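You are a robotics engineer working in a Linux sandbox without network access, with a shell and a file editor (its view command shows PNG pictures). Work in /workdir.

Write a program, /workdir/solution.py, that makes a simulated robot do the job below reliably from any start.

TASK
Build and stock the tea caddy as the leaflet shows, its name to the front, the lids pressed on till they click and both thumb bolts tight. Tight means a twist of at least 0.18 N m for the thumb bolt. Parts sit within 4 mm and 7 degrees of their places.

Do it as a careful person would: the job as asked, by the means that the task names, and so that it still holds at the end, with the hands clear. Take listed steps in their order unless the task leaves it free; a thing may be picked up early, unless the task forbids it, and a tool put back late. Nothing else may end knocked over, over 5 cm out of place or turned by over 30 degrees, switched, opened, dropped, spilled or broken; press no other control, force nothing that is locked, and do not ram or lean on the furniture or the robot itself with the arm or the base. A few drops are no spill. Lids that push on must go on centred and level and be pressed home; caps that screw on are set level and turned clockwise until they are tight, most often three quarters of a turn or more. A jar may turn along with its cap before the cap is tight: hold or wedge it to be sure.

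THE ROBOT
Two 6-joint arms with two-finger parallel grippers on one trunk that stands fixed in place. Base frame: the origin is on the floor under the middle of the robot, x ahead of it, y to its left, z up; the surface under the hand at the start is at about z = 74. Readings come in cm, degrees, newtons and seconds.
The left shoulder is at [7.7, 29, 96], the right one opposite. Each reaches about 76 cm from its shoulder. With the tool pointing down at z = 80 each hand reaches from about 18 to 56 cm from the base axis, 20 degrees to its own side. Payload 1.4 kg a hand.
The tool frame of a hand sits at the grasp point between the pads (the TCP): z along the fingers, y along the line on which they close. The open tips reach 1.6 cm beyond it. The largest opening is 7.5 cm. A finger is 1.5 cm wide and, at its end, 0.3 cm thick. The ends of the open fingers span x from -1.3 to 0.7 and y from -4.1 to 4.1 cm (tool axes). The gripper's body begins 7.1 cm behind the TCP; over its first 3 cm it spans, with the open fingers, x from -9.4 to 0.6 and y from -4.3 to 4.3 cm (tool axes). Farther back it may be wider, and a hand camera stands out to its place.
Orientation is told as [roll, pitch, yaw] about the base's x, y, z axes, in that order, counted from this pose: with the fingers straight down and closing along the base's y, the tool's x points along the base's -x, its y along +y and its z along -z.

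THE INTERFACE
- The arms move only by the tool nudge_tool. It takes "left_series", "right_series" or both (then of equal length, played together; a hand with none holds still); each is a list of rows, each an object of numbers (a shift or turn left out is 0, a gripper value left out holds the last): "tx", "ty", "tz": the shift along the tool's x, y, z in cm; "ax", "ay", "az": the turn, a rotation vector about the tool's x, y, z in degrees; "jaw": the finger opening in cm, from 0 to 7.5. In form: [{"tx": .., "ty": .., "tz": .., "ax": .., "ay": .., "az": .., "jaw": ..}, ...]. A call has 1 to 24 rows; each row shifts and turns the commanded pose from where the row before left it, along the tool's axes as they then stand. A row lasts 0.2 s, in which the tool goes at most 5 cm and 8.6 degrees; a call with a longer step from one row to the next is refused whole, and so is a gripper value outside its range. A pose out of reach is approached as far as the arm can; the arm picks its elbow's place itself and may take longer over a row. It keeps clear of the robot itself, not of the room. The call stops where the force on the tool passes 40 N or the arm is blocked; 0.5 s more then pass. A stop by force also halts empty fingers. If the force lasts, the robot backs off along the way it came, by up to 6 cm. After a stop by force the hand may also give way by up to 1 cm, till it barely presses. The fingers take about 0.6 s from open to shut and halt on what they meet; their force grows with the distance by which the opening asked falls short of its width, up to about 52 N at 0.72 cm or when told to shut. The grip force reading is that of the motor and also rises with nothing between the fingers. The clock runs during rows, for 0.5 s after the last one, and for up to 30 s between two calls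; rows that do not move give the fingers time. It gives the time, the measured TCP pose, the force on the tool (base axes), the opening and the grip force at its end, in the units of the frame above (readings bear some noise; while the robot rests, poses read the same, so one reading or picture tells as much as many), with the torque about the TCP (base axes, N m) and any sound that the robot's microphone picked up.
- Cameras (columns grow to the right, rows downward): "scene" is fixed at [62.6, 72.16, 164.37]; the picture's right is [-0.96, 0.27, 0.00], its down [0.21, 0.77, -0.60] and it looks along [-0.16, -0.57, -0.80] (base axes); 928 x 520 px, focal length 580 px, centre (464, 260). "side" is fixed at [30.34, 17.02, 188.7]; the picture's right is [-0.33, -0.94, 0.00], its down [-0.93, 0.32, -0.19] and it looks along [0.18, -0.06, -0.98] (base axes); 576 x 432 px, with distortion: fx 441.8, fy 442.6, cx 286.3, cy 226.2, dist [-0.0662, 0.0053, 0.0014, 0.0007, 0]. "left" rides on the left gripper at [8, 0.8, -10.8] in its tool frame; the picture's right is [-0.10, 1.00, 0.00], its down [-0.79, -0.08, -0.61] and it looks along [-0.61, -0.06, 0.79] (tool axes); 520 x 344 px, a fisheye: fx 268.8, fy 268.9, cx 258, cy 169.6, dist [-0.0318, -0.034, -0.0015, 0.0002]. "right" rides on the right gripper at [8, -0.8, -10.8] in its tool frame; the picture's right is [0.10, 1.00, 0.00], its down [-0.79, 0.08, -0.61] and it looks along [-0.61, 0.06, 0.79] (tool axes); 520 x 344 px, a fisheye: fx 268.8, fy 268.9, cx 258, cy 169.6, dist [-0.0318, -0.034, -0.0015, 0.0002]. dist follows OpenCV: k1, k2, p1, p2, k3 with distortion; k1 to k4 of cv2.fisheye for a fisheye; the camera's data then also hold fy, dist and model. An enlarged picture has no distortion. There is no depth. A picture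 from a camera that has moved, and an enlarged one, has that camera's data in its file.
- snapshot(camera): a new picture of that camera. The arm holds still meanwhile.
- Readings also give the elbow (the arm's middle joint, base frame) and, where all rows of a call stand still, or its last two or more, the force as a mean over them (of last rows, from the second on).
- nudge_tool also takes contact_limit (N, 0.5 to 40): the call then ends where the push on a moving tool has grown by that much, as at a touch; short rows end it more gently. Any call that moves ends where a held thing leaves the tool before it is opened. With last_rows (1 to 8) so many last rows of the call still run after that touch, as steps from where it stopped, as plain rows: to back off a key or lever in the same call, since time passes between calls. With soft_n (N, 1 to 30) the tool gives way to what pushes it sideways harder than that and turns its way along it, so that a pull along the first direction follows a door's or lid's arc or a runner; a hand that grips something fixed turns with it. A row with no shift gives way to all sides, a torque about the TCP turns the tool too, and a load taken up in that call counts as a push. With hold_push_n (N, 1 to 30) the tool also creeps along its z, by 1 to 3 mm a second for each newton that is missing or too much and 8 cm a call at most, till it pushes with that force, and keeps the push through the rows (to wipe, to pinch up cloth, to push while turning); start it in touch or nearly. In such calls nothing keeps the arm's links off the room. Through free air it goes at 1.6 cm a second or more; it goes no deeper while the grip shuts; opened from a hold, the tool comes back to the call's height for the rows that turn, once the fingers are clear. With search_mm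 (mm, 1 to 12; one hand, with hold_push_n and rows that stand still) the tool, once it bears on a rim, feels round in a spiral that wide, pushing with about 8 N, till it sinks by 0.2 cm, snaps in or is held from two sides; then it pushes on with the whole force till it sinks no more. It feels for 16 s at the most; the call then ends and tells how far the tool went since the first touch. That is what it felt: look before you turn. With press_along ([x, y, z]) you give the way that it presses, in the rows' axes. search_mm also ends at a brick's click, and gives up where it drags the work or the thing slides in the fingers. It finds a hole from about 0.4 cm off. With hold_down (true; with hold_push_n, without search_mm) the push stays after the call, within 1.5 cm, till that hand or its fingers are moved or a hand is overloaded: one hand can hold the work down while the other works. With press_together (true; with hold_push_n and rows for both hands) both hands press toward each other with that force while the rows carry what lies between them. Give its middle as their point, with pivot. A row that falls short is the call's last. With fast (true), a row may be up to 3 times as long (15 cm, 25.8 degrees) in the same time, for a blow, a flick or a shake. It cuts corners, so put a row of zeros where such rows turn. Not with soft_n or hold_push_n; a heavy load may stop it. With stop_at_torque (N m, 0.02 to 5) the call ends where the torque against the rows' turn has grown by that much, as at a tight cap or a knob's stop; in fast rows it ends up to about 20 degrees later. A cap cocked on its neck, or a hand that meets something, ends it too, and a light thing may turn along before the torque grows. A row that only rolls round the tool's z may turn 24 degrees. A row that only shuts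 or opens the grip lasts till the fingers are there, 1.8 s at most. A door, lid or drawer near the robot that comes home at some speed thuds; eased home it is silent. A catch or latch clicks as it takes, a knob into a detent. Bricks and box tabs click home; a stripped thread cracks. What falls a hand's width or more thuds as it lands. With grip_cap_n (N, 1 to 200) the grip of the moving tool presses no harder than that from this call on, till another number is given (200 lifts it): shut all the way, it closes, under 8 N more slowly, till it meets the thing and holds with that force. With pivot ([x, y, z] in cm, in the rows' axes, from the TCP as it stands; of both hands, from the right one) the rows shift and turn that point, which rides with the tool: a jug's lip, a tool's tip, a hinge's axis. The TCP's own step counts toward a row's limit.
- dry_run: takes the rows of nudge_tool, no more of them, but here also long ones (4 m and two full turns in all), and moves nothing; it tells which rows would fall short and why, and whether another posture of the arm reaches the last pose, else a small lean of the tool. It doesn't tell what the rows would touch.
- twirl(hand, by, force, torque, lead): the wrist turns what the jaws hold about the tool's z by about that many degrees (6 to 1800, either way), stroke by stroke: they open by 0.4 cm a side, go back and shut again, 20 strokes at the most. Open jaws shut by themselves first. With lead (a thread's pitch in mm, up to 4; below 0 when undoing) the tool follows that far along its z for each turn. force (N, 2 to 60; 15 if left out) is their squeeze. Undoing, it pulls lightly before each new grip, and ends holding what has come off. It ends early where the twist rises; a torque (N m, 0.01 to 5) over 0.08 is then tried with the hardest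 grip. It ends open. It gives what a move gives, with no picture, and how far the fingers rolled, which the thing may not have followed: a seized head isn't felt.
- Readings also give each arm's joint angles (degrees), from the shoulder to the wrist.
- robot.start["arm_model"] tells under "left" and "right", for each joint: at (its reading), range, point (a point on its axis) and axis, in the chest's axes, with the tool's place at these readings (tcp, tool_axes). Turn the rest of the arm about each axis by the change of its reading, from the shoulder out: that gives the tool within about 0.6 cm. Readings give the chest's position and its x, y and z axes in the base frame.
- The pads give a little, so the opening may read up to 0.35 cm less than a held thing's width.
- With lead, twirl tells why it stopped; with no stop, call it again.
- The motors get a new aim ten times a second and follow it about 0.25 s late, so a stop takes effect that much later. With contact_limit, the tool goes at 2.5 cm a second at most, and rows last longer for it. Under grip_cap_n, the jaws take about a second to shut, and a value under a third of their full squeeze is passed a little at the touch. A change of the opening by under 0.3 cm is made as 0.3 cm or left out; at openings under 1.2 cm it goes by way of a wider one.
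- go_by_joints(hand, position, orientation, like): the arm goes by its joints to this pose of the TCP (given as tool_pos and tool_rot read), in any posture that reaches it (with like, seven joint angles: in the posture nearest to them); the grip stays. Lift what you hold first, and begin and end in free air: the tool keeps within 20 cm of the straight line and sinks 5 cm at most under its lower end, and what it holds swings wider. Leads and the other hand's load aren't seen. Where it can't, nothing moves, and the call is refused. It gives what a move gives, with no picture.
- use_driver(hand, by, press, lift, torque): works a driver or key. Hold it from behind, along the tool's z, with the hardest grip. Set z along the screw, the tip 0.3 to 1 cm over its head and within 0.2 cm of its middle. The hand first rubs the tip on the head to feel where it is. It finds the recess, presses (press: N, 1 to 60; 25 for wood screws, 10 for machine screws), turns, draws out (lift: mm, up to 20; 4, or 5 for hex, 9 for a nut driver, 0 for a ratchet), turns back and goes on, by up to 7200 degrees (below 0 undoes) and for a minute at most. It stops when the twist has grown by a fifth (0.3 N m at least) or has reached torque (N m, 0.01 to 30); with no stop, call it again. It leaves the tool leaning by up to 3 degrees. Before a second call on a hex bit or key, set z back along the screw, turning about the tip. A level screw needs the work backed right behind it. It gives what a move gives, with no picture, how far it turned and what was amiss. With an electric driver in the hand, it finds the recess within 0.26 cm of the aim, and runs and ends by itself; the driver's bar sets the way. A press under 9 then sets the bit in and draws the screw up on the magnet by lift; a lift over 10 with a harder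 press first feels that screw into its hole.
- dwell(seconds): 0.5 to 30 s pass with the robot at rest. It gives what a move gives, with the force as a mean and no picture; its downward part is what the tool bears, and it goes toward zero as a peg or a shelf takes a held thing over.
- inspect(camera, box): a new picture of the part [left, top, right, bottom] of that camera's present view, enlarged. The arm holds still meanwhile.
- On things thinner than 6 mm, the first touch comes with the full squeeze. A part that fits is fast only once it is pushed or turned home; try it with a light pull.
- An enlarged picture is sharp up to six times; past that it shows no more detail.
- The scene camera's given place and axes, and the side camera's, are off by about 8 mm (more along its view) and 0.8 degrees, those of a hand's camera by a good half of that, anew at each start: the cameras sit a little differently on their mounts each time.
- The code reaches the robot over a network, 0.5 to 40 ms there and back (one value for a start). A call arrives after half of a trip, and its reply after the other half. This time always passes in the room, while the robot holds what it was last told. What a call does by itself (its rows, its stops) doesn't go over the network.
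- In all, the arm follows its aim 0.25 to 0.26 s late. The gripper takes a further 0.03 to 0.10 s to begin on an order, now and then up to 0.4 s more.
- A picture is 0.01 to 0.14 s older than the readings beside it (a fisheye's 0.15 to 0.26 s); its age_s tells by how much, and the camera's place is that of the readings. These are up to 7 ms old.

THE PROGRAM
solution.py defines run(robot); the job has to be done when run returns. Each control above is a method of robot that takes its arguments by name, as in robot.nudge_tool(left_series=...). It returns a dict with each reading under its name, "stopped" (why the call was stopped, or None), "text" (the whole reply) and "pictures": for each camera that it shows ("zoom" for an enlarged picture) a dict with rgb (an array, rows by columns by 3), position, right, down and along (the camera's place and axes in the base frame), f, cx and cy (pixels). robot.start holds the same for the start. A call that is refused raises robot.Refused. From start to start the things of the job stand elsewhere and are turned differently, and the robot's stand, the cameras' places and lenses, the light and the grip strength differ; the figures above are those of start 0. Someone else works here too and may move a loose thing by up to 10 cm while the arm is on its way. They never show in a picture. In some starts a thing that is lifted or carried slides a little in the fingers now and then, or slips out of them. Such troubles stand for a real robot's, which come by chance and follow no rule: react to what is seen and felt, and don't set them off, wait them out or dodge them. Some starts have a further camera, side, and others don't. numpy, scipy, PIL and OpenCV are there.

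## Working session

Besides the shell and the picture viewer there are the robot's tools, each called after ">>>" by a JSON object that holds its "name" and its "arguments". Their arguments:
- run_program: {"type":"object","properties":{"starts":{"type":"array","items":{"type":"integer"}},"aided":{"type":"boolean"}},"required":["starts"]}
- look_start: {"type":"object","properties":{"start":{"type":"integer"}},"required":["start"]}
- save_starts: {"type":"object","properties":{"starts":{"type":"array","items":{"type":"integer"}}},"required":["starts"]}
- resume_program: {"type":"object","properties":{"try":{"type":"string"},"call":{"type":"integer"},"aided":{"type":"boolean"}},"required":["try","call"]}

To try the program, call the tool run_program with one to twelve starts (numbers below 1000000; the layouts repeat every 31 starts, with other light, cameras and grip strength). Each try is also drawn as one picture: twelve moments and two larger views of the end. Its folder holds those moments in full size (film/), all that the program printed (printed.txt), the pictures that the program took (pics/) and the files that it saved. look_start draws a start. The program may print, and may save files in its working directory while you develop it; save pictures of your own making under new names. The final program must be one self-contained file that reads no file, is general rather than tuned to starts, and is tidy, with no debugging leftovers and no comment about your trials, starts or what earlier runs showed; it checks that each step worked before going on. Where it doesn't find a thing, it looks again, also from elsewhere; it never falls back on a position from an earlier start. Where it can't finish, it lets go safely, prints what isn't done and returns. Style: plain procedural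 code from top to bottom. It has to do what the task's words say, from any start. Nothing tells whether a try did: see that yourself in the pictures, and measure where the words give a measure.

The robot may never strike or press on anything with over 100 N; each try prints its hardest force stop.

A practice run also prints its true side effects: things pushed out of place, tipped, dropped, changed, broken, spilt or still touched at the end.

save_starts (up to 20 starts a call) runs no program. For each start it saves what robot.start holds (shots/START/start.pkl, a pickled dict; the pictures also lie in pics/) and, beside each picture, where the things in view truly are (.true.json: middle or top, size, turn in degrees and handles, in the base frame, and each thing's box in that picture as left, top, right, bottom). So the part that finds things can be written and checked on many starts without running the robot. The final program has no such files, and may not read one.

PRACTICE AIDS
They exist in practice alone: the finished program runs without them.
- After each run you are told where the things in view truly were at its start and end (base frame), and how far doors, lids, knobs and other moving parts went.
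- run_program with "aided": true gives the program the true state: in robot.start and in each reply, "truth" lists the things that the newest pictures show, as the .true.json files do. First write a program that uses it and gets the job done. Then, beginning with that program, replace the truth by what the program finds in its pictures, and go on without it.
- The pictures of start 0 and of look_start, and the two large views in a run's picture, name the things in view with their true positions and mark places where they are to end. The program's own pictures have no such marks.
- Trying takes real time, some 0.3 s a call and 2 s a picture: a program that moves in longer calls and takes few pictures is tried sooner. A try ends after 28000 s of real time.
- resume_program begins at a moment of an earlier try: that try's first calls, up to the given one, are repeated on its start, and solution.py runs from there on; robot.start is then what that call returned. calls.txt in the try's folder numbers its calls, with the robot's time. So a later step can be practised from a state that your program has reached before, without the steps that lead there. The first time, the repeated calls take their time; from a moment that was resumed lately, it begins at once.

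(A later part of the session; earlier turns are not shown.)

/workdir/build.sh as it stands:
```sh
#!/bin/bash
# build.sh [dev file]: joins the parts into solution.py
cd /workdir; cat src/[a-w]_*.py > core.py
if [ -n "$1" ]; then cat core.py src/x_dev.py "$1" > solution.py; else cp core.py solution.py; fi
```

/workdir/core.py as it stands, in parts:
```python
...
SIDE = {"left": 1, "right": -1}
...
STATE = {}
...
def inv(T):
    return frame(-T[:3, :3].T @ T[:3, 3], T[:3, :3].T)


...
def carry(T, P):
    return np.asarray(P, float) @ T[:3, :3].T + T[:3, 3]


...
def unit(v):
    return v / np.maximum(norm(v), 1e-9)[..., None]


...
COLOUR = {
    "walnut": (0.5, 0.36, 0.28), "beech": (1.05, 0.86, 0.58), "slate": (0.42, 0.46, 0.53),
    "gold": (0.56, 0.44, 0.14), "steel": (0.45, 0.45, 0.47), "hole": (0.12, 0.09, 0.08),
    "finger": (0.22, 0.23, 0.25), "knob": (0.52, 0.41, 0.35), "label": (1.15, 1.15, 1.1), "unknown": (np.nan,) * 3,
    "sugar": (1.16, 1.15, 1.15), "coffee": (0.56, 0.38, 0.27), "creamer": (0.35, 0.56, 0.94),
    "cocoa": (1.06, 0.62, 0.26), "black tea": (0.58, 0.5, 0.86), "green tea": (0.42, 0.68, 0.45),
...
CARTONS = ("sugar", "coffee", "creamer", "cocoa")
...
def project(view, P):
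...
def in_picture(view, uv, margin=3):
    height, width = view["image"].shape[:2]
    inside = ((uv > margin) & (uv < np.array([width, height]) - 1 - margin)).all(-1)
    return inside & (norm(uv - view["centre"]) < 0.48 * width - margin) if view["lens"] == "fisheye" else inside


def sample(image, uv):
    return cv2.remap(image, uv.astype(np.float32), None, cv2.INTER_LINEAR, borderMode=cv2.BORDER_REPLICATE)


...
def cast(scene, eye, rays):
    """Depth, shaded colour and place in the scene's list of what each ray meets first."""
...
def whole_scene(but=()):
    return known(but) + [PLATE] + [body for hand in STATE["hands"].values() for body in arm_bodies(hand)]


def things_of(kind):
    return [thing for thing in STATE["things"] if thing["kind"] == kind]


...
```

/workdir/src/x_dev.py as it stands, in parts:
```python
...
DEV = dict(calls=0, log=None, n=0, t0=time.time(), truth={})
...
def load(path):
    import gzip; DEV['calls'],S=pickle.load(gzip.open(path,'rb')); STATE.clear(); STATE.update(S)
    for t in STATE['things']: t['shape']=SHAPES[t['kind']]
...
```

```bash
cd /workdir; for s in 6 7 4 2; do echo == $s; grep -h "MARK\|PLAN" runs/025_start$s/log.txt | cut -c1-110 | head -40; done; ls runs/025_start6/pics | wc -l; head -30 runs/025_start6/calls.txt | cut -c1-200
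```

```text
== 6
18/49 MARK survey real 110
18/49 PLAN long divider 0.7 right [80. 10.  0.] [0.   0.   2.06] direct 0s
75/113 MARK 0 real 267
75/113 PLAN short divider 1.2 right [-3. 15.  0.] [2.6  0.   2.11] direct 1s
121/171 MARK 1 real 406
121/171 PLAN short divider 0.9 right [-3. 10.  0.] [ 2.6  -0.    2.06] direct 1s
156/219 MARK 2 real 517
156/219 PLAN short divider 1.8 right [-3. 30.  0.] [ 3.4 -0.   2.2] direct 0s
188/261 MARK 3 real 594
188/261 PLAN sugar 1.5 right [49. 30. -0.] [ 0.  -0.   4.2] direct 0s
254/354 MARK 4 real 829
254/354 PLAN coffee 2.9 right [  4. -15.   0.] [0.   0.   4.02] [ 27.37 -14.    74.  ] 9s
274/392 PLAN coffee 0.8 left [-91.  10.   0.] [-0.    0.    4.06] direct 0s
320/452 PLAN coffee 0.7 left [-1.  9. -0.] [-0.   -0.    4.06] direct 0s
326/458 PLAN coffee 0.9 right [89. 15.  1.] [-0.   -0.    4.11] direct 1s
335/476 PLAN coffee 1.4 left [-91.  -5.  -1.] [-0.   -0.    3.98] direct 2s
344/492 PLAN coffee 1.5 left [-1. 19. -1.] [-0.   -0.    4.15] direct 1s
350/502 PLAN coffee 1.6 right [89. 29.  1.] [-0.  -0.   4.2] direct 2s
366/538 PLAN coffee 1.7 left [-80.  11.  -1.] [-0.   -0.    4.06] direct 2s
371/554 MARK 5 real 1141
375/554 PLAN creamer 0.9 right [40. 10.  0.] [0.   0.   4.06] direct 0s
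381/569 PLAN creamer 1.1 right [37. 10.  0.] [-0.   -0.    4.06] direct 1s
407/610 MARK 6 real 1238
407/610 PLAN cocoa 0.9 right [-55.  10.   0.] [0.   0.   4.06] direct 0s
437/656 MARK 7 real 1311
437/656 PLAN black tea 0.5 left [15. 10.  0.] [-0.    0.    6.36] direct 0s
507/752 MARK 8 real 1526
507/752 PLAN green tea 1.1 right [30. 30.  0.] [0.  0.  6.5] direct 0s
539/800 MARK 9 real 1629
539/800 PLAN camomile 0.7 left [ 0. 15.  0.] [0.   0.   6.41] direct 0s
575/848 MARK 10 real 1733
575/848 PLAN beaker 1.1 left [30. 20.  0.] [0.   0.   6.45] direct 0s
627/914 MARK 11 real 1872
627/914 PLAN lid 0.5 left [ 0. 10.  0.] [0.   0.   2.26] direct 1s
667/965 MARK 12 real 1993
667/965 PLAN lid 1.2 left [45. 10.  0.] [-0.   -0.    2.26] direct 2s
668/973 PLAN lid 1.4 left [ 0. -0.  0.] [0.   0.   2.15] direct 1s
669/978 PLAN lid 1.5 left [90. 15.  0.] [0.   0.   2.31] direct 2s
670/985 PLAN lid 1.6 right [135.  40.  -0.] [-0.   -0.    2.42] direct 1s
686/1012 PLAN lid 1.5 left [-75.  15.   0.] [-0.   -0.    2.31] direct 1s
== 7
18/47 MARK survey real 109
18/47 PLAN long divider 0.7 left [-88.  10.   0.] [-0.    0.    2.06] direct 0s
60/90 PLAN long divider 0.9 left [-87.  10.  -7.] [-0.   -0.    2.06] direct 0s
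112/146 MARK 0 real 371
116/146 PLAN short divider 1.3 right [ 8. 20.  0.] [2.6  0.   2.15] direct 1s
147/194 MARK 1 real 477
147/194 PLAN short divider 0.9 right [ 8. 10.  0.] [2.6  0.   2.06] direct 1s
178/233 MARK 2 real 558
178/233 PLAN short divider 1.5 right [ 8. 10.  0.] [-3.4  -0.    2.06] direct 0s
184/239 PLAN short divider 1.8 right [ 9. 25.  0.] [3.4  0.   2.18] direct 0s
218/302 MARK 3 real 707
218/302 PLAN sugar 1.5 left [-72.  30.  -0.] [ 0.  -0.   4.2] direct 1s
261/359 MARK 4 real 836
261/359 PLAN coffee 0.9 right [ 1. 10. -0.] [0.   0.   4.06] direct 0s
290/402 PLAN coffee 0.7 left [-90.   5.   0.] [0.   0.   4.06] direct 0s
299/415 PLAN coffee 1.0 right [91. 21.  0.] [-0.    0.    4.11] direct 0s
324/456 PLAN coffee 1.5 left [-89.  -6.  -0.] [0.   0.   3.95] direct 1s
454/660 MARK 5 real 1439
== 4
18/48 MARK survey real 110
18/48 PLAN long divider 0.9 left [-99.  10.   0.] [0.   0.   2.06] direct 0s
51/87 MARK 0 real 206
51/87 PLAN short divider 1.6 left [-10.  30.   0.] [2.6 0.  2.2] direct 1s
140/188 MARK 1 real 472
== 2
19/49 MARK survey real 111
19/49 PLAN long divider 1.0 left [-86.  10.   0.] [-0.    0.    2.06] direct 0s
78/117 PLAN long divider 1.2 left [-95.  15.   0.] [-0.   -0.    2.11] direct 1s
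79/123 PLAN long divider 1.3 right [85. 25. -0.] [-0.   -0.    2.18] direct 1s
89/136 PLAN long divider 1.7 left [-95.  11.   0.] [-3.   -0.    2.06] direct 1s
91/150 PLAN long divider 1.9 right [85.  9.  0.] [ 6.   -0.    2.06] direct 1s
107/181 PLAN long divider 2.0 left [-94.  36.  -4.] [-0.   -0.    2.21] direct 2s
109/188 PLAN long divider 2.1 right [81. 39.  4.] [-0.   -0.    2.22] direct 1s
111/196 PLAN long divider 2.2 left [-96.  11.  -4.] [-9.    0.    2.06] direct 2s
114/204 MARK 0 real 449
852
1 5.1 s nudge_tool
2 9.4 s nudge_tool
3 9.5 s snapshot
4 9.8 s snapshot
5 10.2 s snapshot
6 10.2 s snapshot
7 34.5 s nudge_tool
8 39.0 s nudge_tool
9 39.1 s snapshot
10 39.1 s snapshot
11 39.2 s snapshot
12 39.2 s snapshot
13 45.1 s nudge_tool
14 48.8 s nudge_tool
15 48.9 s snapshot
16 48.9 s snapshot
17 49.9 s inspect
18 50.3 s inspect
19 54.7 s nudge_tool
20 54.7 s snapshot
21 59.6 s nudge_tool
22 59.6 s snapshot
23 59.7 s inspect
24 59.7 s inspect
25 64.1 s nudge_tool
26 64.1 s snapshot
27 64.2 s inspect
28 64.2 s inspect
29 67.8 s nudge_tool
30 68.7 s nudge_tool
```

```bash
cd /workdir; awk '/MARK 7/,/MARK 8/' runs/025_start6/log.txt | cut -c1-230 | head -90
```

```text
437/656 MARK 7 real 1311
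437/656 PLAN black tea 0.5 left [15. 10.  0.] [-0.    0.    6.36] direct 0s
438/662   drive r 21  True dq [-65.97 -49.2   21.42  24.04 -25.9  -24.55] eq [ 0.35 -0.47 -0.12  0.    0.08  0.33] e [-0.03  0.16  0.32] F [ 1.  1. -2.] o 7.5
439/662   find bar True [21.35 -6.92] [21.38 -6.97]
440/668   drive l 19  True dq [ 13.53  57.32 -45.51 -10.69  32.34  75.78] eq [-0.14 -0.06  0.16  0.01 -0.07 -0.2 ] e [-0.11  0.11 -0.02] F [-3. -1. -1.] o 7.46
441/668 look#83 black tea 0.84  le0.84/64 d [-0.04  0.03  0.    0.    0.    0.  ] at [-35.84   8.37   0.     0.     0.    90.45] 
442/670   drive l 6  True dq [  0.18   1.91   8.57 -10.38   0.09   0.21] eq [-0.09  0.44 -0.71  0.38  0.03  0.07] e [ 0.08  0.09 -0.06] F [-2. -0.  0.] o 7.46
443/670 look#84 black tea 0.84  le0.84/86 d [-0.01  0.01  0.    0.    0.    0.  ] at [-35.85   8.37   0.     0.     0.    90.45] 
444/671   drive l 1  True dq [ 0.06 -0.15  1.18 -1.19 -0.01 -0.08] eq [-0.15  0.01  0.25 -0.11  0.03  0.18] e [-0.11  0.1  -0.12] F [3. 1. 0.] o 7.46
445/672   drive l 1  True dq [ 0.15 -0.01 -0.27  0.13 -0.04 -0.19] eq [-0.09  0.02 -0.02  0.34 -0.08  0.15] e [-0.14  0.01 -0.  ] F [-2. -0. -1.] o 7.46
446/674   drive l 4  True dq [ 0.09  1.83  2.84 -5.    0.08 -0.15] eq [ 0.05  0.05 -0.23  0.13  0.11 -0.11] e [0.05 0.01 0.05] F [1. 1. 1.] o 7.46
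448/677   drive l 3  True dq [-0.   -1.14 -1.49  2.63 -0.   -0.  ] eq [-0.03  0.64 -0.86  0.72 -0.04 -0.03] e [ 0.01  0.02 -0.13] F [-1.  0. -1.] o 4.96
449/677 look#85 black tea 0.79  le0.79/85 d [ 0.07 -0.01  0.09 -0.19 -0.22 -0.  ] at [-35.89   8.27   1.34   0.03   0.44  90.4 ] 
450/683   drive l 21  True dq [36.03 -9.44  4.88  3.92 -2.29 -9.12] eq [ 0.12  0.11  0.2  -0.33 -0.03 -0.03] e [ 0.   -0.1  -0.15] F [ 3. -0.  0.] o 4.96
453/683 look#86 black tea 0.76  le0.81/75 sc0.73/139 ri0.78/40 d [-0.14 -0.08  0.18 -0.53  0.04  0.01] at [-8.57  2.91  6.26 -0.28 -0.19 44.9 ] 
454/683   register ['left'] True 0.52 of 180
454/683 look#87 tray 0.45 x2 le0.44/313 d [ 0.22  0.17  0.   -0.    0.   -0.09] at [ 0.  0.  0.  0.  0. -0.] 
458/683   register ['left'] True 0.51 of 180
458/683   find tray False [42.1   3.18] 
458/683   find long rack True [29.6   4.73] [29.59  4.66]
459/699   drive r 19  True dq [-15.78  -2.69  -3.43   2.2   25.6   47.74] eq [ 0.02  0.9  -0.22 -0.08 -0.07 -0.14] e [ 0.14 -0.11 -0.17] F [ 1.  2. -2.] o 7.5
462/699   find tray True [42.09  3.18] [42.09  3.18]
463/703   drive l 9  True dq [-0.09 -0.11 -0.12  0.01  0.33  0.17] eq [-0.21  0.48 -0.2  -0.01  0.17 -0.17] e [ 0.12  0.19 -0.26] F [-2.  1.  0.] o 4.96
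466/703 look#88 black tea 0.78  le0.79/76 sc0.71/135 si0.99/34 d [-0.   -0.    0.04  0.01 -0.14 -0.  ] at [-8.65  2.92  6.07 -0.04 -0.03 44.85] 
467/703 look#89 tray 0.48 x2 le0.48/314 d [ 0.2   0.08  0.   -0.   -0.   -0.16] at [ 0.  0.  0.  0.  0. -0.] 
471/703   find tray False [42.1  3.3] 
471/703   find long rack True [29.62  4.7 ] [29.59  4.64]
472/717   drive r 9  True dq [-0.45 -0.75  0.25  0.01 -0.21 -0.29] eq [-0.3  -0.43 -0.05  0.03 -0.24 -0.21] e [-0.08 -0.01  0.16] F [ 1. -0.  1.] o 7.5
475/717   find tray True [42.1  3.3] [42.09  3.18]
476/721   drive l 10  True dq [ 0.15 -0.05 -0.4   0.36  0.06  0.25] eq [ 0.31 -0.76  1.36 -0.71 -0.02  0.2 ] e [-0.36 -0.1  -0.04] F [ 1.  0. -0.] o 4.96
479/721 look#90 black tea 0.78  le0.73/76 sc0.77/134 si0.99/31 d [0.04 0.05 0.06 0.13 0.07 0.  ] at [-8.69  2.64  6.11  0.17  0.11 45.1 ] 
480/721 look#91 tray 0.73  le0.73/318 d [ 0.02  0.03  0.   -0.   -0.   -0.09] at [0. 0. 0. 0. 0. 0.] 
481/726   drive l 2  True dq [-0.23  1.66  1.19 -2.88 -0.28 -0.38] eq [-0.01  0.    0.12  0.11  0.19  0.33] e [-0.1   0.09 -0.05] F [-0.  1.  0.] o 4.96
482/727   drive l 1  True dq [ 0.02  0.01 -0.14 -0.13 -0.18 -0.32] eq [ 0.03  0.01 -0.04 -0.21  0.1   0.08] e [ 0.1  -0.05  0.01] F [-1.  1. -2.] o 4.96
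483/728   drive l 1  True dq [-0.03 -0.01  0.04  0.21 -0.1  -0.08] eq [-0.06 -0.03  0.07 -0.04 -0.24 -0.31] e [-0.01  0.01 -0.  ] F [-1.  1. -2.] o 4.96
486/728 look#92 black tea 0.71  le0.53/75 sc0.77/128 si0.91/28 d [ 0.01 -0.01  0.04 -0.1  -0.02  0.  ] at [-8.48  2.84  4.41 -0.3   0.01 44.48] 
487/732   drive l 1  True dq [-0.15 -0.2   0.38 -0.29  0.34  0.32] eq [-0.16 -0.09  0.02 -0.16  0.14 -0.23] e [0.14 0.14 0.06] F [ 2. -0. -0.] o 4.96
488/733   drive l 1  True dq [ 0.17  0.1  -0.03  0.17 -0.14  0.23] eq [ 0.07  0.01 -0.03  0.43 -0.2  -0.2 ] e [-0.19 -0.01  0.01] F [-1.  1. -0.] o 4.96
489/734   drive l 1  True dq [-0.06  0.    0.02 -0.43  0.2   0.21] eq [ 0.02  0.02 -0.06  0.2   0.29 -0.14] e [-0.02  0.09  0.02] F [-1.  1. -2.] o 4.96
490/734   drive l 1  True dq [-0.02 -0.01  0.05 -0.2  -0.28  0.14] eq [ 0.02  0.05 -0.37  0.19  0.1   0.16] e [ 0.1  -0.04  0.12] F [-1.  0. -1.] o 4.96
491/736   drive l 1  True dq [-0.01 -0.05  0.37 -0.19 -0.1  -0.16] eq [ 0.    0.06 -0.3  -0.08 -0.05 -0.04] e [ 0.16 -0.09  0.08] F [ 0. -0. -0.] o 4.96
492/736   drive l 1  True dq [-0.   -0.06  0.29  0.08  0.05  0.04] eq [-0.02 -0.    0.32 -0.04  0.02  0.03] e [-0.13  0.09 -0.13] F [-0. -0. -1.] o 4.96
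495/736 look#93 black tea 0.74  le0.61/77 sc0.77/131 si0.94/32 d [-0.03 -0.01 -0.01  0.04 -0.14  0.  ] at [-8.85  2.78  4.23 -0.04  0.16 45.11] 
496/740   drive l 1  True dq [ 0.1   0.07 -0.53  0.29 -0.02 -0.01] eq [ 0.08 -0.06 -0.27  0.19  0.1   0.09] e [ 0.05 -0.06  0.16] F [-2.  1. -1.] o 4.96
497/741   drive l 1  True dq [-0.07  0.08  0.25 -0.19 -0.1  -0.09] eq [-0.04 -0.09  0.21 -0.43 -0.25 -0.12] e [ 0.06 -0.06 -0.02] F [ 1. -1. -0.] o 4.96
498/742   drive l 1  True dq [ 0.04  0.1  -0.23  0.44  0.25  0.12] eq [-0.05  0.13 -0.33  0.57  0.04  0.06] e [-0.06  0.08  0.05] F [-3.  1. -1.] o 4.96
499/743   drive l 1  True dq [ 0.06 -0.11  0.31 -0.56 -0.03 -0.06] eq [-0.03  0.02 -0.19  0.14 -0.01 -0.01] e [0.05 0.   0.07] F [ 1. -0. -1.] o 4.96
502/743 look#94 black tea 0.75  le0.64/77 sc0.76/128 si1.00/33 d [ 0.02  0.01  0.01  0.03 -0.03  0.  ] at [-8.72  2.95  4.46 -0.05 -0.02 45.06] 
503/747   drive l 4 T True dq [ 0.1   0.85  1.74 -2.6   0.06  0.03] eq [-0.06  0.    0.11 -0.2  -0.16  0.01] e [ 0.01  0.   -0.04] F [ 0. -0.  0.] o 4.96
504/749   drive l 5 T True dq [ 0.1   1.89  2.14 -3.94  0.17  0.02] eq [-0.01 -0.13 -1.1   1.43 -0.05 -0.03] e [ 0.06 -0.03  0.56] F [ 2. -0.  5.] o 4.96
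506/752   drive l 5  True dq [-0.05 -2.83 -4.63  7.47 -0.01 -0.05] eq [-0.08 -0.05 -0.08 -0.39 -0.04  0.03] e [ 0.2  -0.03  0.08] F [-0.  0. -1.] o 5.65
507/752 look#95 black tea 0.98  le0.98/64 d [ 0.14  0.09 -0.14 -0.11 -0.23  0.  ] at [-8.66  3.06  1.06 -0.11 -0.23 45.  ] 
507/752 MARK 8 real 1526
```

```bash
cd /workdir; cat row.py; python3 row.py 520 runs/025_start6/ov/087_0.jpg runs/025_start6/ov/091_0.jpg
```

```text
import sys,cv2,numpy as np,glob
def L(f,s):
    i=cv2.imread(f); i=cv2.resize(i,(int(i.shape[1]*s/i.shape[0]),s),interpolation=cv2.INTER_AREA); cv2.putText(i,f.split('start')[-1][:-4],(3,14),0,.5,(0,255,255),1); return i
H=int(sys.argv[1]); fs=[f for a in sys.argv[2:] for f in sorted(glob.glob(a))]; rows=[[]]
for f in fs:
    i=L(f,H)
    if sum(x.shape[1] for x in rows[-1])+i.shape[1]>2000: rows.append([])
    rows[-1].append(i)
rows=[np.hstack(r) for r in rows]; w=max(r.shape[1] for r in rows)
cv2.imwrite('tmp/a.png',np.vstack([np.pad(r,((0,0),(0,w-r.shape[1]),(0,0))) for r in rows]))
```

View /workdir/tmp/a.png

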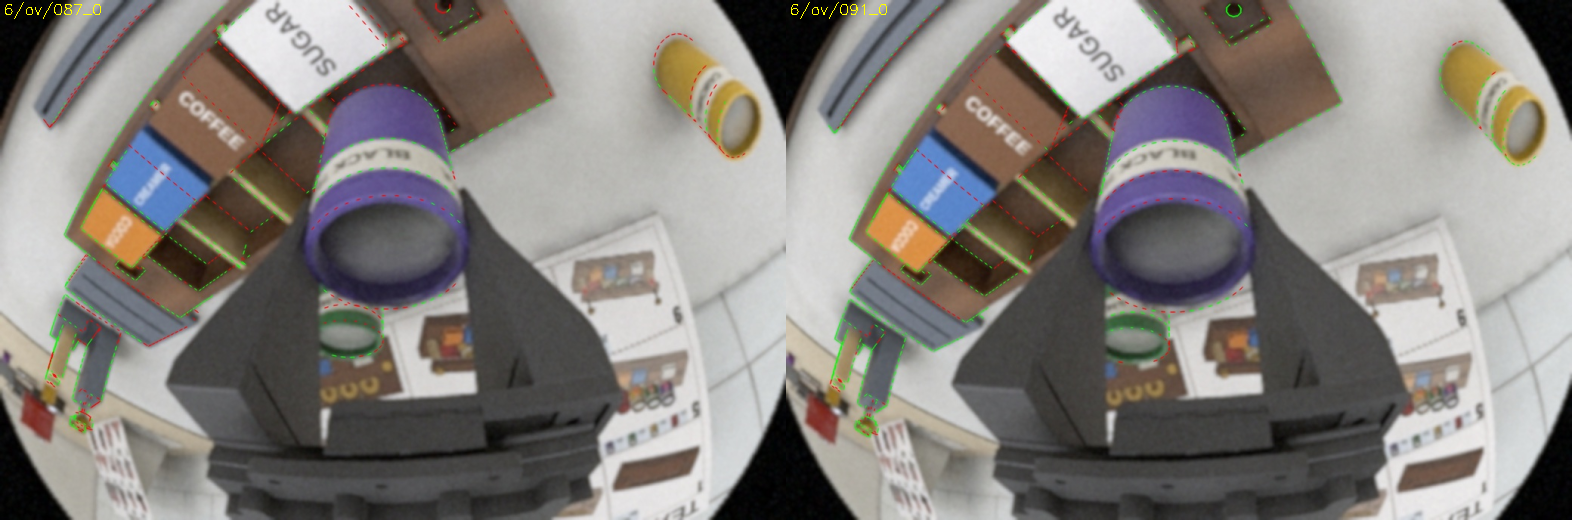

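```bash
cd /workdir; awk '/MARK 11/,0' runs/025_start6/log.txt | cut -c1-250 | sed -n '22,75p'
```

```text
654/950   drive l 1  True dq [ 0.13  0.12 -0.23  0.23 -0.18  0.03] eq [-0.01  0.04  0.06  0.02 -0.21 -0.01] e [-0.05 -0.03 -0.05] F [-1.  0. -0.] o 1.66
655/951   drive l 1  True dq [ 0.01 -0.04 -0.06 -0.02  0.21  0.01] eq [-0.04 -0.09  0.24 -0.17  0.18  0.06] e [ 0.02  0.08 -0.03] F [ 0. -0. -0.] o 1.66
656/952   drive l 1  True dq [ 0.04  0.09 -0.24  0.17 -0.18 -0.06] eq [-0.05  0.07 -0.1   0.14 -0.21  0.06] e [-0.03 -0.01 -0.01] F [0. 0. 0.] o 1.66
659/952 look#129 lid 0.47 x6 le0.55/42 d [-0.01  0.01 -0.02  0.05 -0.71 -0.  ] at [-8.75  3.04  9.09  0.15 -0.79 60.17] 
660/956   drive l 4 T True dq [ 0.17  1.08  0.44 -0.93  0.18 -0.  ] eq [-0.06 -0.42  0.55 -0.33 -0.05 -0.09] e [-0.02  0.06  0.08] F [ 1. -1.  0.] o 1.66
661/957   drive l 1 T True dq [ 0.07  0.57  0.08 -0.45  0.05  0.1 ] eq [-0.13 -0.15 -0.16  0.12 -0.05 -0.07] e [0.09 0.06 0.18] F [-2.  1.  1.] o 1.66
662/959   press 10 {} [ 0.05  0.01 -0.11] [1.9, 0.0, 7.3]
663/961   press 18 {} [-0.17  0.09 -0.36] [2.9, -1.0, 12.9]
664/961   TEXT nudge_tool heard: snap
664/963   press 28 {} [-0.09  0.   -0.2 ] [1.1, 0.6, 21.4]
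666/965   drive l 4  True dq [-0.04 -1.   -5.25  6.26  0.   -0.04] eq [-0.01  0.85  5.19 -6.14 -0.11 -0.01] e [ 0.01 -0.   -2.96] F [-3.  2.  6.] o 2.46
667/965 look#130 lid 0.75  le0.75/36 d [-0.    0.01 -0.11 -0.1   0.47 -0.  ] at [-8.73  2.99  7.96  0.17  0.28 60.  ] 
667/965 MARK 12 real 1993
667/965 PLAN lid 1.2 left [45. 10.  0.] [-0.   -0.    2.26] direct 2s
668/973   drive l 23  False dq [-33.57 -51.67  77.22 -32.84   6.51  41.09] eq [ 0.38  4.9   1.45 -4.1   1.36  0.94] e [-0.43  0.07 -2.38] F [0. 0. 1.] o 4.16
668/973 PLAN lid 1.4 left [ 0. -0.  0.] [0.   0.   2.15] direct 1s
669/978   drive l 16  False dq [  2.36   4.77 -10.9   12.08  -7.27 -42.69] eq [ 0.48  5.16  1.33 -4.51  1.04  0.7 ] e [-0.27  0.03 -2.59] F [-1.  1.  1.] o 4.16
669/978 PLAN lid 1.5 left [90. 15.  0.] [0.   0.   2.31] direct 2s
670/985   drive l 23  False dq [ -0.69 -15.36   8.03   3.76  13.87  88.91] eq [ 0.78  4.64  1.5  -4.47  0.96  0.73] e [-0.14 -0.04 -2.23] F [ 0. -0. -1.] o 4.16
670/985 PLAN lid 1.6 right [135.  40.  -0.] [-0.   -0.    2.42] direct 1s
672/994   drive l 30  False dq [ -19.72  -15.04  -32.58   37.57  -47.48 -156.78] eq [ 1.89  1.4   4.29 -5.06  1.72  2.25] e [ 0.43 -0.25 -2.54] F [-1. -1. -2.] o 7.46
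673/994   find long rack True [29.58  4.57] [29.64  4.73]
675/1002   drive r 31  True dq [ 89.96  55.39 -26.62 -34.47  -6.18   7.24] eq [ 0.27 -0.36  0.37 -0.56  0.13  0.33] e [-0.12  0.1   0.14] F [-2. -2. -0.] o 4.16
676/1002 look#131 lid 0.64  ri0.64/39 d [-0.02  0.07  0.    0.    0.    0.  ] at [-12.82 -20.3    0.     0.     0.    90.35] 
677/1004   drive r 6  True dq [-0.07  5.31  3.17 -8.02 -0.23 -0.35] eq [ 0.17 -0.1   0.15  0.15  0.24  0.08] e [-0.13 -0.08 -0.03] F [1. 0. 2.] o 4.16
678/1004 look#132 lid 0.52 x2 ri0.52/44 d [ 0.02 -0.    0.    0.    0.    0.  ] at [-12.81 -20.28   0.     0.     0.    90.35] 
679/1006   drive r 1  True dq [-0.18  0.51  0.1  -0.9  -0.17 -0.03] eq [-0.05  0.15  0.01  0.69 -0.21 -0.04] e [-0.15 -0.28 -0.14] F [-1. -1. -0.] o 4.16
680/1007   drive r 1  True dq [ 0.05 -0.15 -0.01 -0.69  0.21  0.04] eq [-0.06  0.03  0.03 -0.01  0.01 -0.14] e [ 0.05 -0.03 -0.03] F [ 0.  0. -2.] o 4.16
681/1007   TEXT nudge_tool right hand out of reach, approached as far as the arm can: row 2 (row 2: the arm would meet the robot's body; short by 0.4 cm and 0.0 degrees)
681/1008   drive r 3  False dq [ 0.1   1.94  0.68 -2.69  0.    0.19] eq [ 0.09 -1.62 -0.02  0.94  0.   -0.07] e [-0.02  0.18  1.23] F [1. 1. 1.] o 4.16
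682/1008   TEXT nudge_tool right hand out of reach, approached as far as the arm can: row 1 (row 1: the arm would meet the robot's body; short by 1.3 cm and 1.0 degrees)
682/1008   drive r 2  False dq [-0.09  1.62  0.02 -0.94 -0.    0.07] eq [ 0.08 -1.53 -0.15  1.11 -0.04 -0.16] e [-0.02  0.17  1.22] F [0. 1. 1.] o 4.16
683/1008   TEXT nudge_tool right hand out of reach, approached as far as the arm can: row 1 (row 1: the arm would meet the robot's body; short by 1.6 cm and 2.0 degrees)
683/1009   drive r 2  False dq [-0.08  1.53  0.15 -1.11  0.04  0.16] eq [ 0.08 -1.52 -0.14  1.09 -0.04 -0.16] e [-0.02  0.17  1.21] F [-0.  0.  2.] o 4.16
684/1009   TEXT nudge_tool right hand out of reach, approached as far as the arm can: row 1 (row 1: the arm would meet the robot's body; short by 1.5 cm and 2.0 degrees)
684/1010   drive r 2  False dq [-0.08  1.52  0.14 -1.09  0.04  0.16] eq [ 0.08 -1.54 -0.09  1.05 -0.04 -0.16] e [-0.03  0.16  1.2 ] F [ 0. -1.  0.] o 4.16
686/1012   drive r 1  True dq [-0.14 -0.84 -0.91  2.45 -0.01 -0.03] eq [-0.12  0.74 -0.05  0.27 -0.03 -0.04] e [-0.03 -0.29 -0.58] F [-2. -3. -0.] o 4.16
686/1012 PLAN lid 1.5 left [-75.  15.   0.] [-0.   -0.    2.31] direct 1s
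688/1021   drive r 32  True dq [-89.46 -60.13  23.22  43.17   6.97  -7.39] eq [ 0.28 -0.48  0.68 -0.23  0.77  0.11] e [-0.21 -0.01 -0.2 ] F [ 0. -0.  0.] o 7.46
690/1025   drive l 13  False dq [ 15.39   8.79  27.28 -28.73  14.96 -12.44] eq [ 0.56  5.22  1.38 -4.54  0.91  0.92] e [-0.29  0.   -2.41] F [0. 0. 2.] o 4.16
690/1025 PLAN lid 1.6 left [-45. -10.  -0.] [-0.   0.   2.2] direct 2s
691/1030   drive l 14  False dq [ 48.75  11.81 -17.05  15.19  13.75  77.97] eq [ 0.22  5.25  0.68 -3.82 -0.61  0.01] e [-0.28 -0.04 -2.52] F [-0.  1.  1.] o 4.16
691/1030 PLAN lid 1.7 left [30.  5.  0.] [-0.    0.    2.21] direct 2s
692/1037   drive l 20  False dq [-51.05 -16.97  10.35 -10.01   2.73  24.18] eq [ 0.29  4.56  1.73 -4.86  1.05  0.28] e [-0.24  0.13 -2.41] F [ 1. -0. -0.] o 4.16
692/1037 PLAN lid 1.8 right [75. 45. -0.] [-0.    0.    2.42] direct 2s
693/1044   drive l 22  False dq [-15.95 -20.04 -28.42  41.78 -34.48 -93.16] eq [ 1.89  1.39  4.43 -5.22  1.95  2.26] e [ 0.42 -0.18 -2.62] F [-2. -2. -1.] o 7.46
696/1050   TEXT nudge_tool right hand out of reach, approached as far as the arm can: row 20 (row 20: the arm would meet the other arm; short by 1.7 cm and 0.0 degrees)
696/1054   drive r 46  False dq [ 96.6   82.1  -72.43 -47.19  27.09  71.52] eq [ -0.92 -15.07   6.68   0.87   1.65   0.68] e [ 0.91 -1.23 11.81] F [ -4. -16.   8.] o 4.16
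696/1054 MARK 13 real 2128
696/1054 PLAN lid 1.4 left [45. 10.  0.] [-0.   -0.    2.26] direct 2s
698/1066   drive r 40  True dq [-95.9  -66.5   65.36  46.48 -29.55 -72.26] eq [ 8.69  2.61 -4.78  0.05  8.65  5.06] e [1.45 0.83 0.7 ] F [ 1. -1.  2.] o 7.48
700/1072   drive l 23  False dq [ 15.13   8.59  26.81 -34.84  35.51 106.62] eq [ 0.65  5.18  1.98 -4.77  1.08  0.4 ] e [-0.56 -0.04 -2.6 ] F [ 0. -0.  1.] o 4.16
700/1072 PLAN lid 1.6 right [135.  40.  -0.] [-0.   -0.    2.42] direct 2s
702/1080   drive l 24  False dq [ -16.97  -16.11  -32.97   44.88  -38.67 -108.62] eq [ 2.16  1.04  4.76 -5.33  1.77  2.37] e [ 0.36 -0.4  -2.62] F [-1. -2. -2.] o 7.46
```

```bash
cd /workdir; grep -h "look#.*coffee" runs/025_start6/log.txt | cut -c1-200 | head -24; echo; grep -h "look#.*coffee" runs/025_start7/log.txt | cut -c1-200 | head -14; for s in 6 7 4 2; do grep -h "look#" runs/025_start$s/log.txt | awk '{print $3}' | sort | uniq -c | tr '\n' ' '; echo; done
```

```text
257/370 look#46 coffee 0.96  ri0.96/44 d [-0.09 -0.02  0.    0.    0.    1.51] at [ 32.22 -20.16   0.     0.    -0.    95.78] 
259/373 look#47 coffee 0.96  ri0.96/52 d [ 0.   -0.01  0.    0.    0.    0.54] at [ 32.22 -20.18   0.     0.    -0.    96.31] 
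265/379 look#48 coffee 0.96  ri0.96/41 d [ 0.02 -0.01 -0.07 -0.17  1.18  0.05] at [ 32.3  -19.65   1.41  -0.1    0.25  96.43] 
267/384 look#49 coffee 0.99  ri0.99/41 d [-0.   -0.02  0.05 -0.16 -0.64 -0.01] at [ 17.33 -14.67   2.19  -0.25  -0.47  89.73] 
269/386 look#50 coffee 0.98  ri0.98/42 d [-0.   -0.01  0.02 -0.12 -0.07 -0.04] at [ 17.27 -14.64   0.29  -0.17  -0.28  90.18] 
274/392 look#51 coffee 0.99  ri0.99/52 d [-0.08 -0.    0.    0.   -0.    0.  ] at [ 17.3  -14.71   0.     0.     0.    89.76] 
279/405 look#52 coffee 0.99  le0.99/53 d [ 0.04 -0.02  0.   -0.    0.   -0.08] at [ 17.31 -14.66   0.     0.     0.    89.69] 
281/407 look#53 coffee 0.98  le0.98/66 d [ 0.   -0.02  0.   -0.    0.   -0.09] at [ 17.32 -14.66   0.     0.     0.    89.59] 
286/413 look#54 coffee 0.82  le0.82/55 d [-0.   -0.13  0.   -0.85 -0.11  0.08] at [ 17.22 -14.88   1.14  -0.75   0.1   89.67] 
290/419 look#55 coffee 0.68 x4 le0.52/37 sc0.81/49 d [ 0.14  0.82 -0.81 12.7  -0.68  0.1 ] at [-3.6  -2.67  5.23 12.68 -0.45 90.41] 
300/430 look#57 coffee 0.61 x3 le0.36/28 si0.86/27 d [-0.04 -0.32 -0.17 -0.78 -0.02  0.01] at [-2.69 -3.02  4.06 -0.67  0.21 90.1 ] 
306/436 look#58 coffee 0.35 x6 le0.48/27 d [-0.17 -0.2  -0.24  0.53  0.52 -0.11] at [-2.68 -3.02  4.08  0.57  0.44 89.99] 
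315/444 look#59 coffee 0.37 x6 le0.52/30 d [-0.03  0.33 -0.38  5.91 -0.23  0.01] at [-3.08 -2.89  4.29  5.69 -0.49 89.87] 
320/452 look#60 coffee 0.68 x2 le0.68/28 d [-0.26 -1.08  1.06 -0.3   1.18 -0.48] at [-1.82 -3.16  2.26 -0.31  1.18 89.51] 
322/458 look#61 coffee 0.16 x2 le0.77/439 d [ 0.02  0.05  0.03  0.08 -0.19  0.13] at [-1.86 -3.14  2.29 -0.23  0.99 89.65] 
331/476 look#62 coffee 0.23 x2 ri0.81/266 d [ 0.02 -0.04 -0.02  0.01 -0.1   0.23] at [-1.75 -3.14  2.22 -0.4   0.94 89.71] 
340/492 look#63 coffee 0.19 x2 le0.78/311 d [0.   0.01 0.   0.01 0.06 0.03] at [-1.72 -3.13  2.2  -0.65  0.67 89.69] 
346/502 look#64 coffee 0.15 x2 le0.80/411 d [-0.    0.01  0.   -0.01  0.08 -0.05] at [-1.73 -3.13  2.21 -0.67  0.71 89.65] 
355/519 look#65 coffee 0.23 x2 ri0.78/249 d [ 0.01  0.03  0.03 -0.24  0.11  0.01] at [-1.75 -3.12  2.22 -0.92  0.75 89.68] 
371/554 look#66 coffee 0.15 x2 le0.75/326 d [-0.   -0.   -0.   -0.   -0.01 -0.05] at [-1.69 -3.11  2.18 -0.87  0.28 89.78] 

265/370 look#49 coffee 0.99  ri0.99/53 d [ 0.02  0.    0.    0.    0.   -0.24] at [38.64 -5.83 -0.   -0.    0.   90.45] 
267/373 look#50 coffee 0.98  ri0.98/63 d [ 0.03 -0.01  0.    0.    0.   -0.04] at [38.66 -5.81 -0.   -0.    0.   90.4 ] 
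272/379 look#51 coffee 0.95  ri0.95/52 d [ 0.16 -0.   -0.14 -0.11 -0.97  0.06] at [38.64 -5.47  1.51 -0.11 -1.38 90.39] 
276/386 look#52 coffee 0.62 x3 ri0.62/25 d [ 0.06 -0.02 -0.01 -0.05 -0.55  0.03] at [ -2.84  -2.7    6.09   0.46  -0.17 179.94] 
285/394 look#54 coffee 0.69 x3 ri0.69/35 d [-0.01 -0.01 -0.02 -0.03  0.17 -0.04] at [  -2.94   -2.96    4.32    0.01    0.19 -179.92] 
290/402 look#55 coffee 0.72 x2 ri0.72/31 d [ 0.23 -0.14  0.7  -0.4  -5.11 -0.18] at [ -3.13  -2.76   1.9   -0.4   -5.11 179.84] 
295/415 look#56 coffee 0.20 x2 le0.86/294 d [ 0.01  0.01 -0.01  0.2  -0.05  0.15] at [  -3.33   -2.78    1.74    0.08   -6.33 -179.75] 
304/430 look#57 coffee 0.76  ri0.93/275 d [-0.02  0.01  0.   -0.2   0.15  0.04] at [  -3.32   -2.79    1.73   -0.08   -6.23 -179.69] 
306/433 look#58 coffee 0.63  ri0.90/323 d [ 0.04 -0.01 -0.18  0.03 -0.35 -0.02] at [  -3.38   -2.78    1.56   -0.05   -6.58 -179.71] 
311/440 look#59 coffee 0.58  ri0.58/37 d [-0.31 -0.05 -0.38  0.18  5.32 -0.06] at [  -3.01   -2.85    5.1     0.4    -0.79 -179.88] 
314/443 look#60 coffee 0.68 x3 ri0.68/37 d [ 0.15  0.04 -0.09  0.1  -0.21 -0.07] at [  -2.99   -2.92    6.25    0.09   -0.39 -179.9 ] 
319/448 look#62 coffee 0.52 x4 ri0.52/29 d [-0.04 -0.01  0.    0.04  0.22  0.02] at [  -2.82   -2.84    4.41    0.03    0.33 -179.97] 
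324/456 look#63 coffee 0.72 x2 ri0.72/34 d [ 0.09  0.09  0.59  0.09 -6.4   0.59] at [  -2.99   -2.99    1.79    0.05   -6.4  -179.42] 
329/469 look#64 coffee 0.69  le0.88/276 d [ 0.34  0.02 -0.26  0.88 -1.08  0.5 ] at [  -3.44   -3.01    1.51    0.87   -7.81 -178.9 ] 
     10 beaker      11 black       8 camomile       6 cocoa      20 coffee       8 creamer       6 green      82 lid       8 long      21 short      11 sugar      14 tray 
     37 coffee      14 long      20 short       8 sugar       9 tray 
      6 long      17 short       2 tray 
     11 long       1 tray 
```

```bash
cd /workdir; python3 row.py 430 runs/025_start6/ov/055_0.jpg runs/025_start6/ov/057_0.jpg runs/025_start6/ov/060_0.jpg runs/025_start7/ov/052_0.jpg runs/025_start7/ov/054_0.jpg runs/025_start7/ov/055_0.jpg
```

```text
(no output)
```

View /workdir/tmp/a.png

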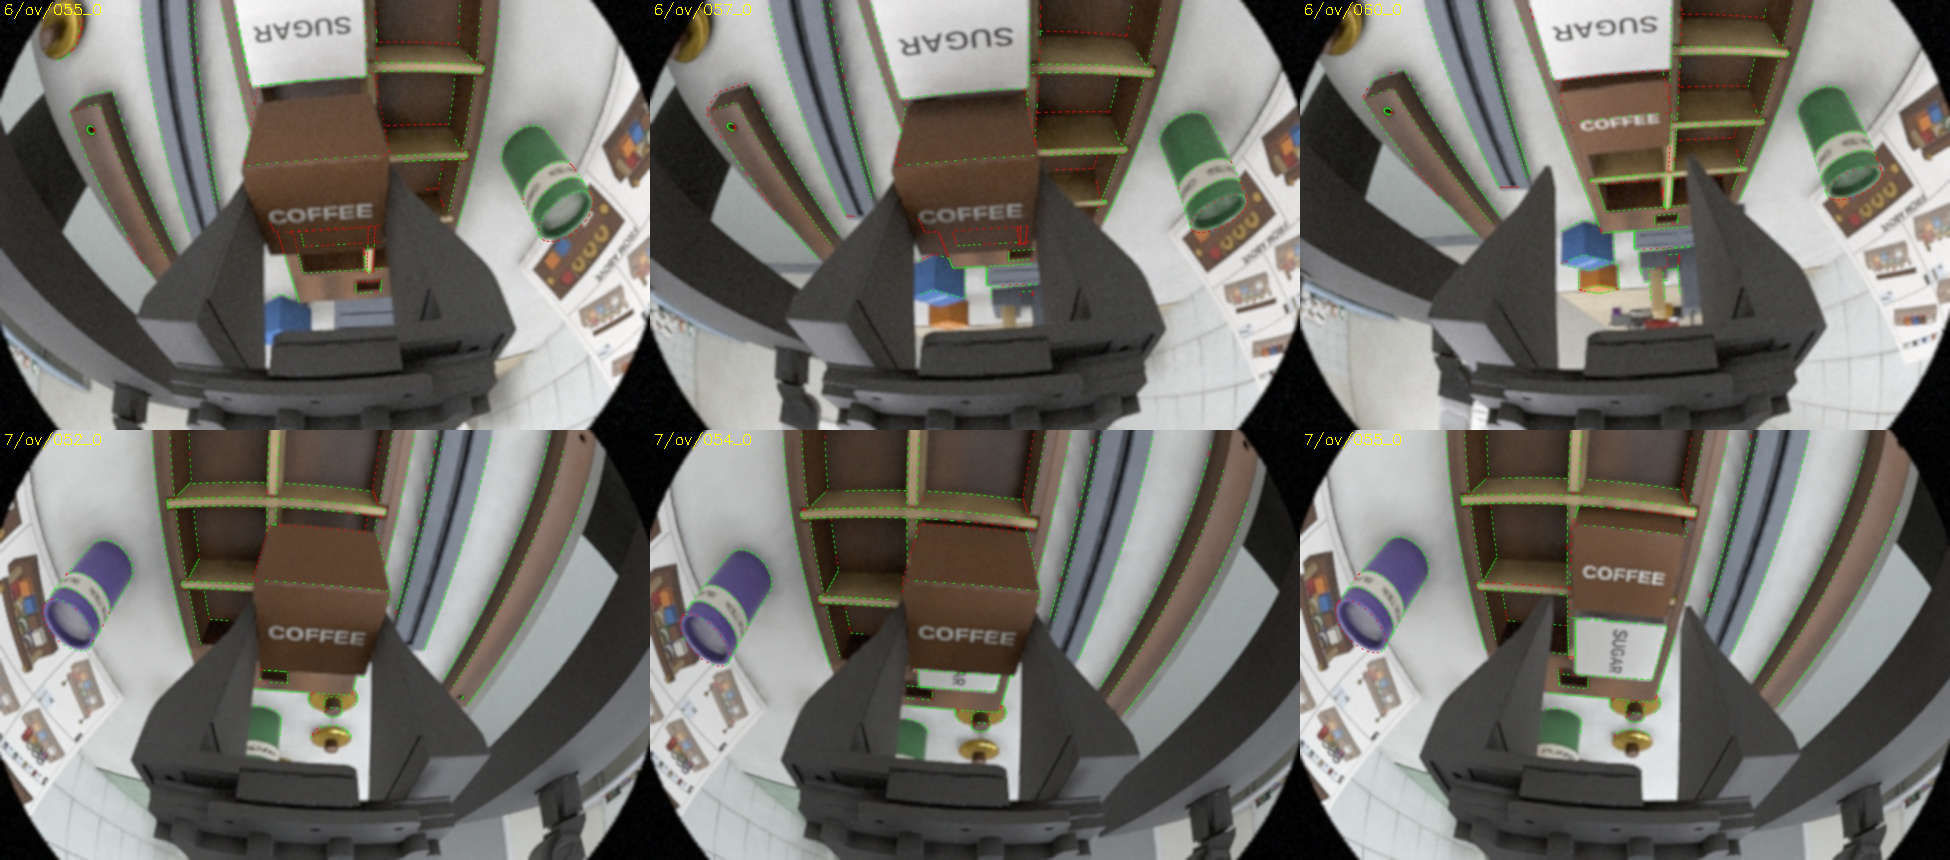

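```bash
cd /workdir; df -h . | tail -1; du -sh runs; ls runs/025_start6/pics | sed -n '1,14p;200,206p'; python3 - <<'E'
import json,glob
f=sorted(glob.glob('shots/6/**/*.true.json',recursive=True))[0]; d=json.load(open(f)); L=d.get('things',d) if isinstance(d,dict) else d
for t in L[:40]: print(json.dumps(t)[:230])
E
cat ed.py
```

```text
/dev/vda        252G  4.1G   78G   5% /
1.5G	runs
000_left.json
000_left.png
000_right.json
000_right.png
000_scene.json
000_scene.png
000_side.json
000_side.png
004_left.json
004_left.png
005_right.json
005_right.png
006_scene.json
006_scene.png
153_right.png
154_zoom.json
154_zoom.png
157_right.json
157_right.png
158_zoom.json
158_zoom.png
{"name": "tea caddy", "centre": [42.0, 3.3, 76.0], "size": [33.0, 13.3, 4.0], "yaw": -90.0, "tilt": 0, "foot_top_z": [74.0, 78.0], "box": [119, 99, 343, 193]}
{"name": "long divider", "centre": [29.8, 4.6, 75.8], "size": [23.6, 0.5, 2.8], "yaw": -99.0, "tilt": 0, "foot_top_z": [74.4, 77.2], "box": [140, 67, 317, 90]}
{"name": "short divider", "centre": [45.4, -19.0, 75.8], "size": [0.5, 12.0, 2.8], "yaw": -93.0, "tilt": 0, "foot_top_z": [74.4, 77.2], "box": [104, 145, 131, 199]}
{"name": "short divider", "centre": [45.2, -23.2, 75.8], "size": [0.5, 12.0, 2.8], "yaw": -93.0, "tilt": 0, "foot_top_z": [74.4, 77.2], "box": [86, 147, 116, 203]}
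{"name": "short divider", "centre": [45.0, -27.4, 75.8], "size": [0.5, 12.0, 2.8], "yaw": -93.0, "tilt": 0, "foot_top_z": [74.4, 77.2], "box": [71, 149, 100, 202]}
{"name": "sugar carton", "centre": [63.4, -25.2, 76.3], "size": [5.1, 5.1, 4.6], "yaw": 140.0, "tilt": 0, "foot_top_z": [74.0, 78.6]}
{"name": "coffee carton", "centre": [22.0, -28.8, 76.3], "size": [5.1, 5.1, 4.6], "yaw": 7.0, "tilt": 0, "foot_top_z": [74.0, 78.6], "box": [15, 51, 62, 107]}
{"name": "creamer carton", "centre": [32.2, -21.9, 76.3], "size": [5.1, 5.1, 4.6], "yaw": 40.0, "tilt": 0, "foot_top_z": [74.0, 78.6], "box": [57, 91, 101, 146]}
{"name": "cocoa carton", "centre": [31.0, -38.5, 76.3], "size": [5.1, 5.1, 4.6], "yaw": 126.0, "tilt": 0, "foot_top_z": [74.0, 78.6], "box": [14, 106, 44, 152]}
{"name": "black tea tin", "centre": [50.2, 38.8, 77.7], "size": [5.1, 5.1, 7.4], "yaw": 71.0, "tilt": 0, "foot_top_z": [74.0, 81.4], "box": [407, 156, 444, 203]}
{"name": "green tea tin", "centre": [55.5, 0.7, 77.7], "size": [5.1, 5.1, 7.4], "yaw": -69.0, "tilt": 0, "foot_top_z": [74.0, 81.4], "box": [212, 193, 243, 240]}
{"name": "camomile tin", "centre": [53.2, 30.5, 77.7], "size": [5.1, 5.1, 7.4], "yaw": 77.0, "tilt": 0, "foot_top_z": [74.0, 81.4], "box": [381, 171, 396, 185]}
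{"name": "spoon beaker", "centre": [32.9, 43.7, 77.7], "size": [5.1, 5.1, 7.4], "yaw": 21.0, "tilt": 0, "foot_top_z": [74.0, 81.4], "box": [444, 72, 491, 126]}
{"name": "handle post", "centre": [41.2, -34.2, 79.2], "size": [2.2, 2.2, 9.6], "yaw": -88.0, "tilt": 0, "foot_top_z": [74.4, 84.0], "box": [36, 163, 62, 198]}
{"name": "handle post", "centre": [41.4, -39.8, 79.2], "size": [2.2, 2.2, 9.6], "yaw": -88.0, "tilt": 0, "foot_top_z": [74.4, 84.0], "box": [24, 166, 47, 199]}
{"name": "handle bar", "centre": [21.5, -7.0, 75.0], "size": [32.4, 3.4, 2.0], "yaw": -95.0, "tilt": 0, "foot_top_z": [74.0, 76.0], "box": [47, 8, 257, 70]}
def sub(f,a,b,n=1):
    s=open('/workdir/src/'+f).read(); assert s.count(a)>=1,(f,a); open('/workdir/src/'+f,'w').write(s.replace(a,b) if n==0 else s.replace(a,b,n))
def span(f,a,b,new):
    s=open('/workdir/src/'+f).read(); i=s.index(a); j=s.index(b,i) if b else len(s); open('/workdir/src/'+f,'w').write(s[:i]+new+s[j:])
```

```bash
cd /workdir; ./build.sh; cat > t27.py <<'E'
import sys,json,glob,re,collections
exec(open('core.py').read()); exec(open('src/x_dev.py').read())
acc=collections.defaultdict(list)
for s in (6,7,4,2):
  for f in sorted(glob.glob(f'runs/025_start{s}/state_[0-9]*.pkl')):
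    load(f); n=DEV['calls']
    if s==6 and int(re.findall(r'state_(\d+)',f)[0]) in (5,13,14): continue
    for side in SIDE:
      p=glob.glob(f'runs/025_start{s}/pics/{n+1:03d}_{side}.png')+glob.glob(f'runs/025_start{s}/pics/{n:03d}_{side}.png')
      if not p: continue
      cam=STATE['cameras'][side]; im=cv2.imread(p[0])[...,::-1]/cam['white']; v=dict(cam['whole'],image=im.astype(np.float32))
      tray=things_of('tray')[0]; eye=cam['T'][:3,3]; rng=np.random.default_rng(0)
      P=carry(tray['T'],rng.uniform([-17,-7,0],[17,7,9],(12000,3))); rays=unit(P-eye); sc=whole_scene(); d,c,o=cast(sc,eye,rays); uv=project(v,P)
      ok=in_picture(v,uv)&(o>=0)&np.isfinite(c[:,0]); H=carry(inv(tray['T']),eye+rays*d[:,None]); obs=sample(v['image'],uv[None])[0]
      loc=collections.defaultdict(list)
      for i in np.flatnonzero(ok):
        k=sc[o[i]].get('kind'); 
        base=np.array(COLOUR[sc[o[i]]['shape']['solids'][0]['colour']]); sh=c[i,0]/base[0]
        top=sh>0.95; inside=abs(H[i,0])<11.9 and abs(H[i,1])<6.1
        if k=='tray': key=('tray','floor' if top and H[i,2]<1.3 else 'top' if top else 'in%d'%H[i,2] if inside else 'out')
        elif k and 'divider' in k and inside: key=('div','top' if top else 'side%d'%H[i,2])
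        elif k in CARTONS and inside: key=(k,'top' if top else 'side')
        else: continue
        loc[key].append(obs[i].mean()/base.mean())
      for key,x in loc.items():
        if len(x)>15: acc[key].append(np.median(x))
for k in sorted(acc): print(k,np.round(acc[k],2))
E
OMP_NUM_THREADS=1 python3 t27.py
```

```text
('cocoa', 'side') [0.61 0.49 0.27]
('cocoa', 'top') [1.46 0.52 1.02 0.32]
('coffee', 'side') [2.42 0.78 0.98 0.51 0.5 ]
('coffee', 'top') [2.42 2.12 0.99 0.53 0.38]
('creamer', 'side') [1.28 0.56 0.59 0.2 ]
('creamer', 'top') [1.61 0.41 1.05 0.28]
('div', 'side1') [0.61 0.55 0.1  0.31 0.32 0.46 0.13]
('div', 'side2') [0.64 0.57 0.09 0.35 0.3  0.88 0.19]
('div', 'side3') [0.27 0.57 0.2  0.47 0.28 0.97 0.25 0.54]
('div', 'top') [1.12 0.28 0.61 0.36 0.59 0.29 0.84 0.39 0.52]
('sugar', 'side') [0.43 0.36]
('sugar', 'top') [0.62 0.31 0.93]
('tray', 'floor') [0.64 1.17 0.5  0.61 0.56 1.07 0.36 0.66]
('tray', 'in1') [0.34 1.65 0.68 0.48 0.52 0.87 0.31 0.24]
('tray', 'in2') [0.88 2.42 0.41 0.44 0.48 1.51 0.28 0.25]
('tray', 'in3') [1.11 1.26 0.27 0.47 0.56 1.62 0.31 0.28]
('tray', 'out') [2.15 1.05 1.6  0.38 0.8  0.9  1.23 0.92]
('tray', 'top') [2.35 1.1  1.24 0.53 0.96 0.92 1.43 0.81 0.68]
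```

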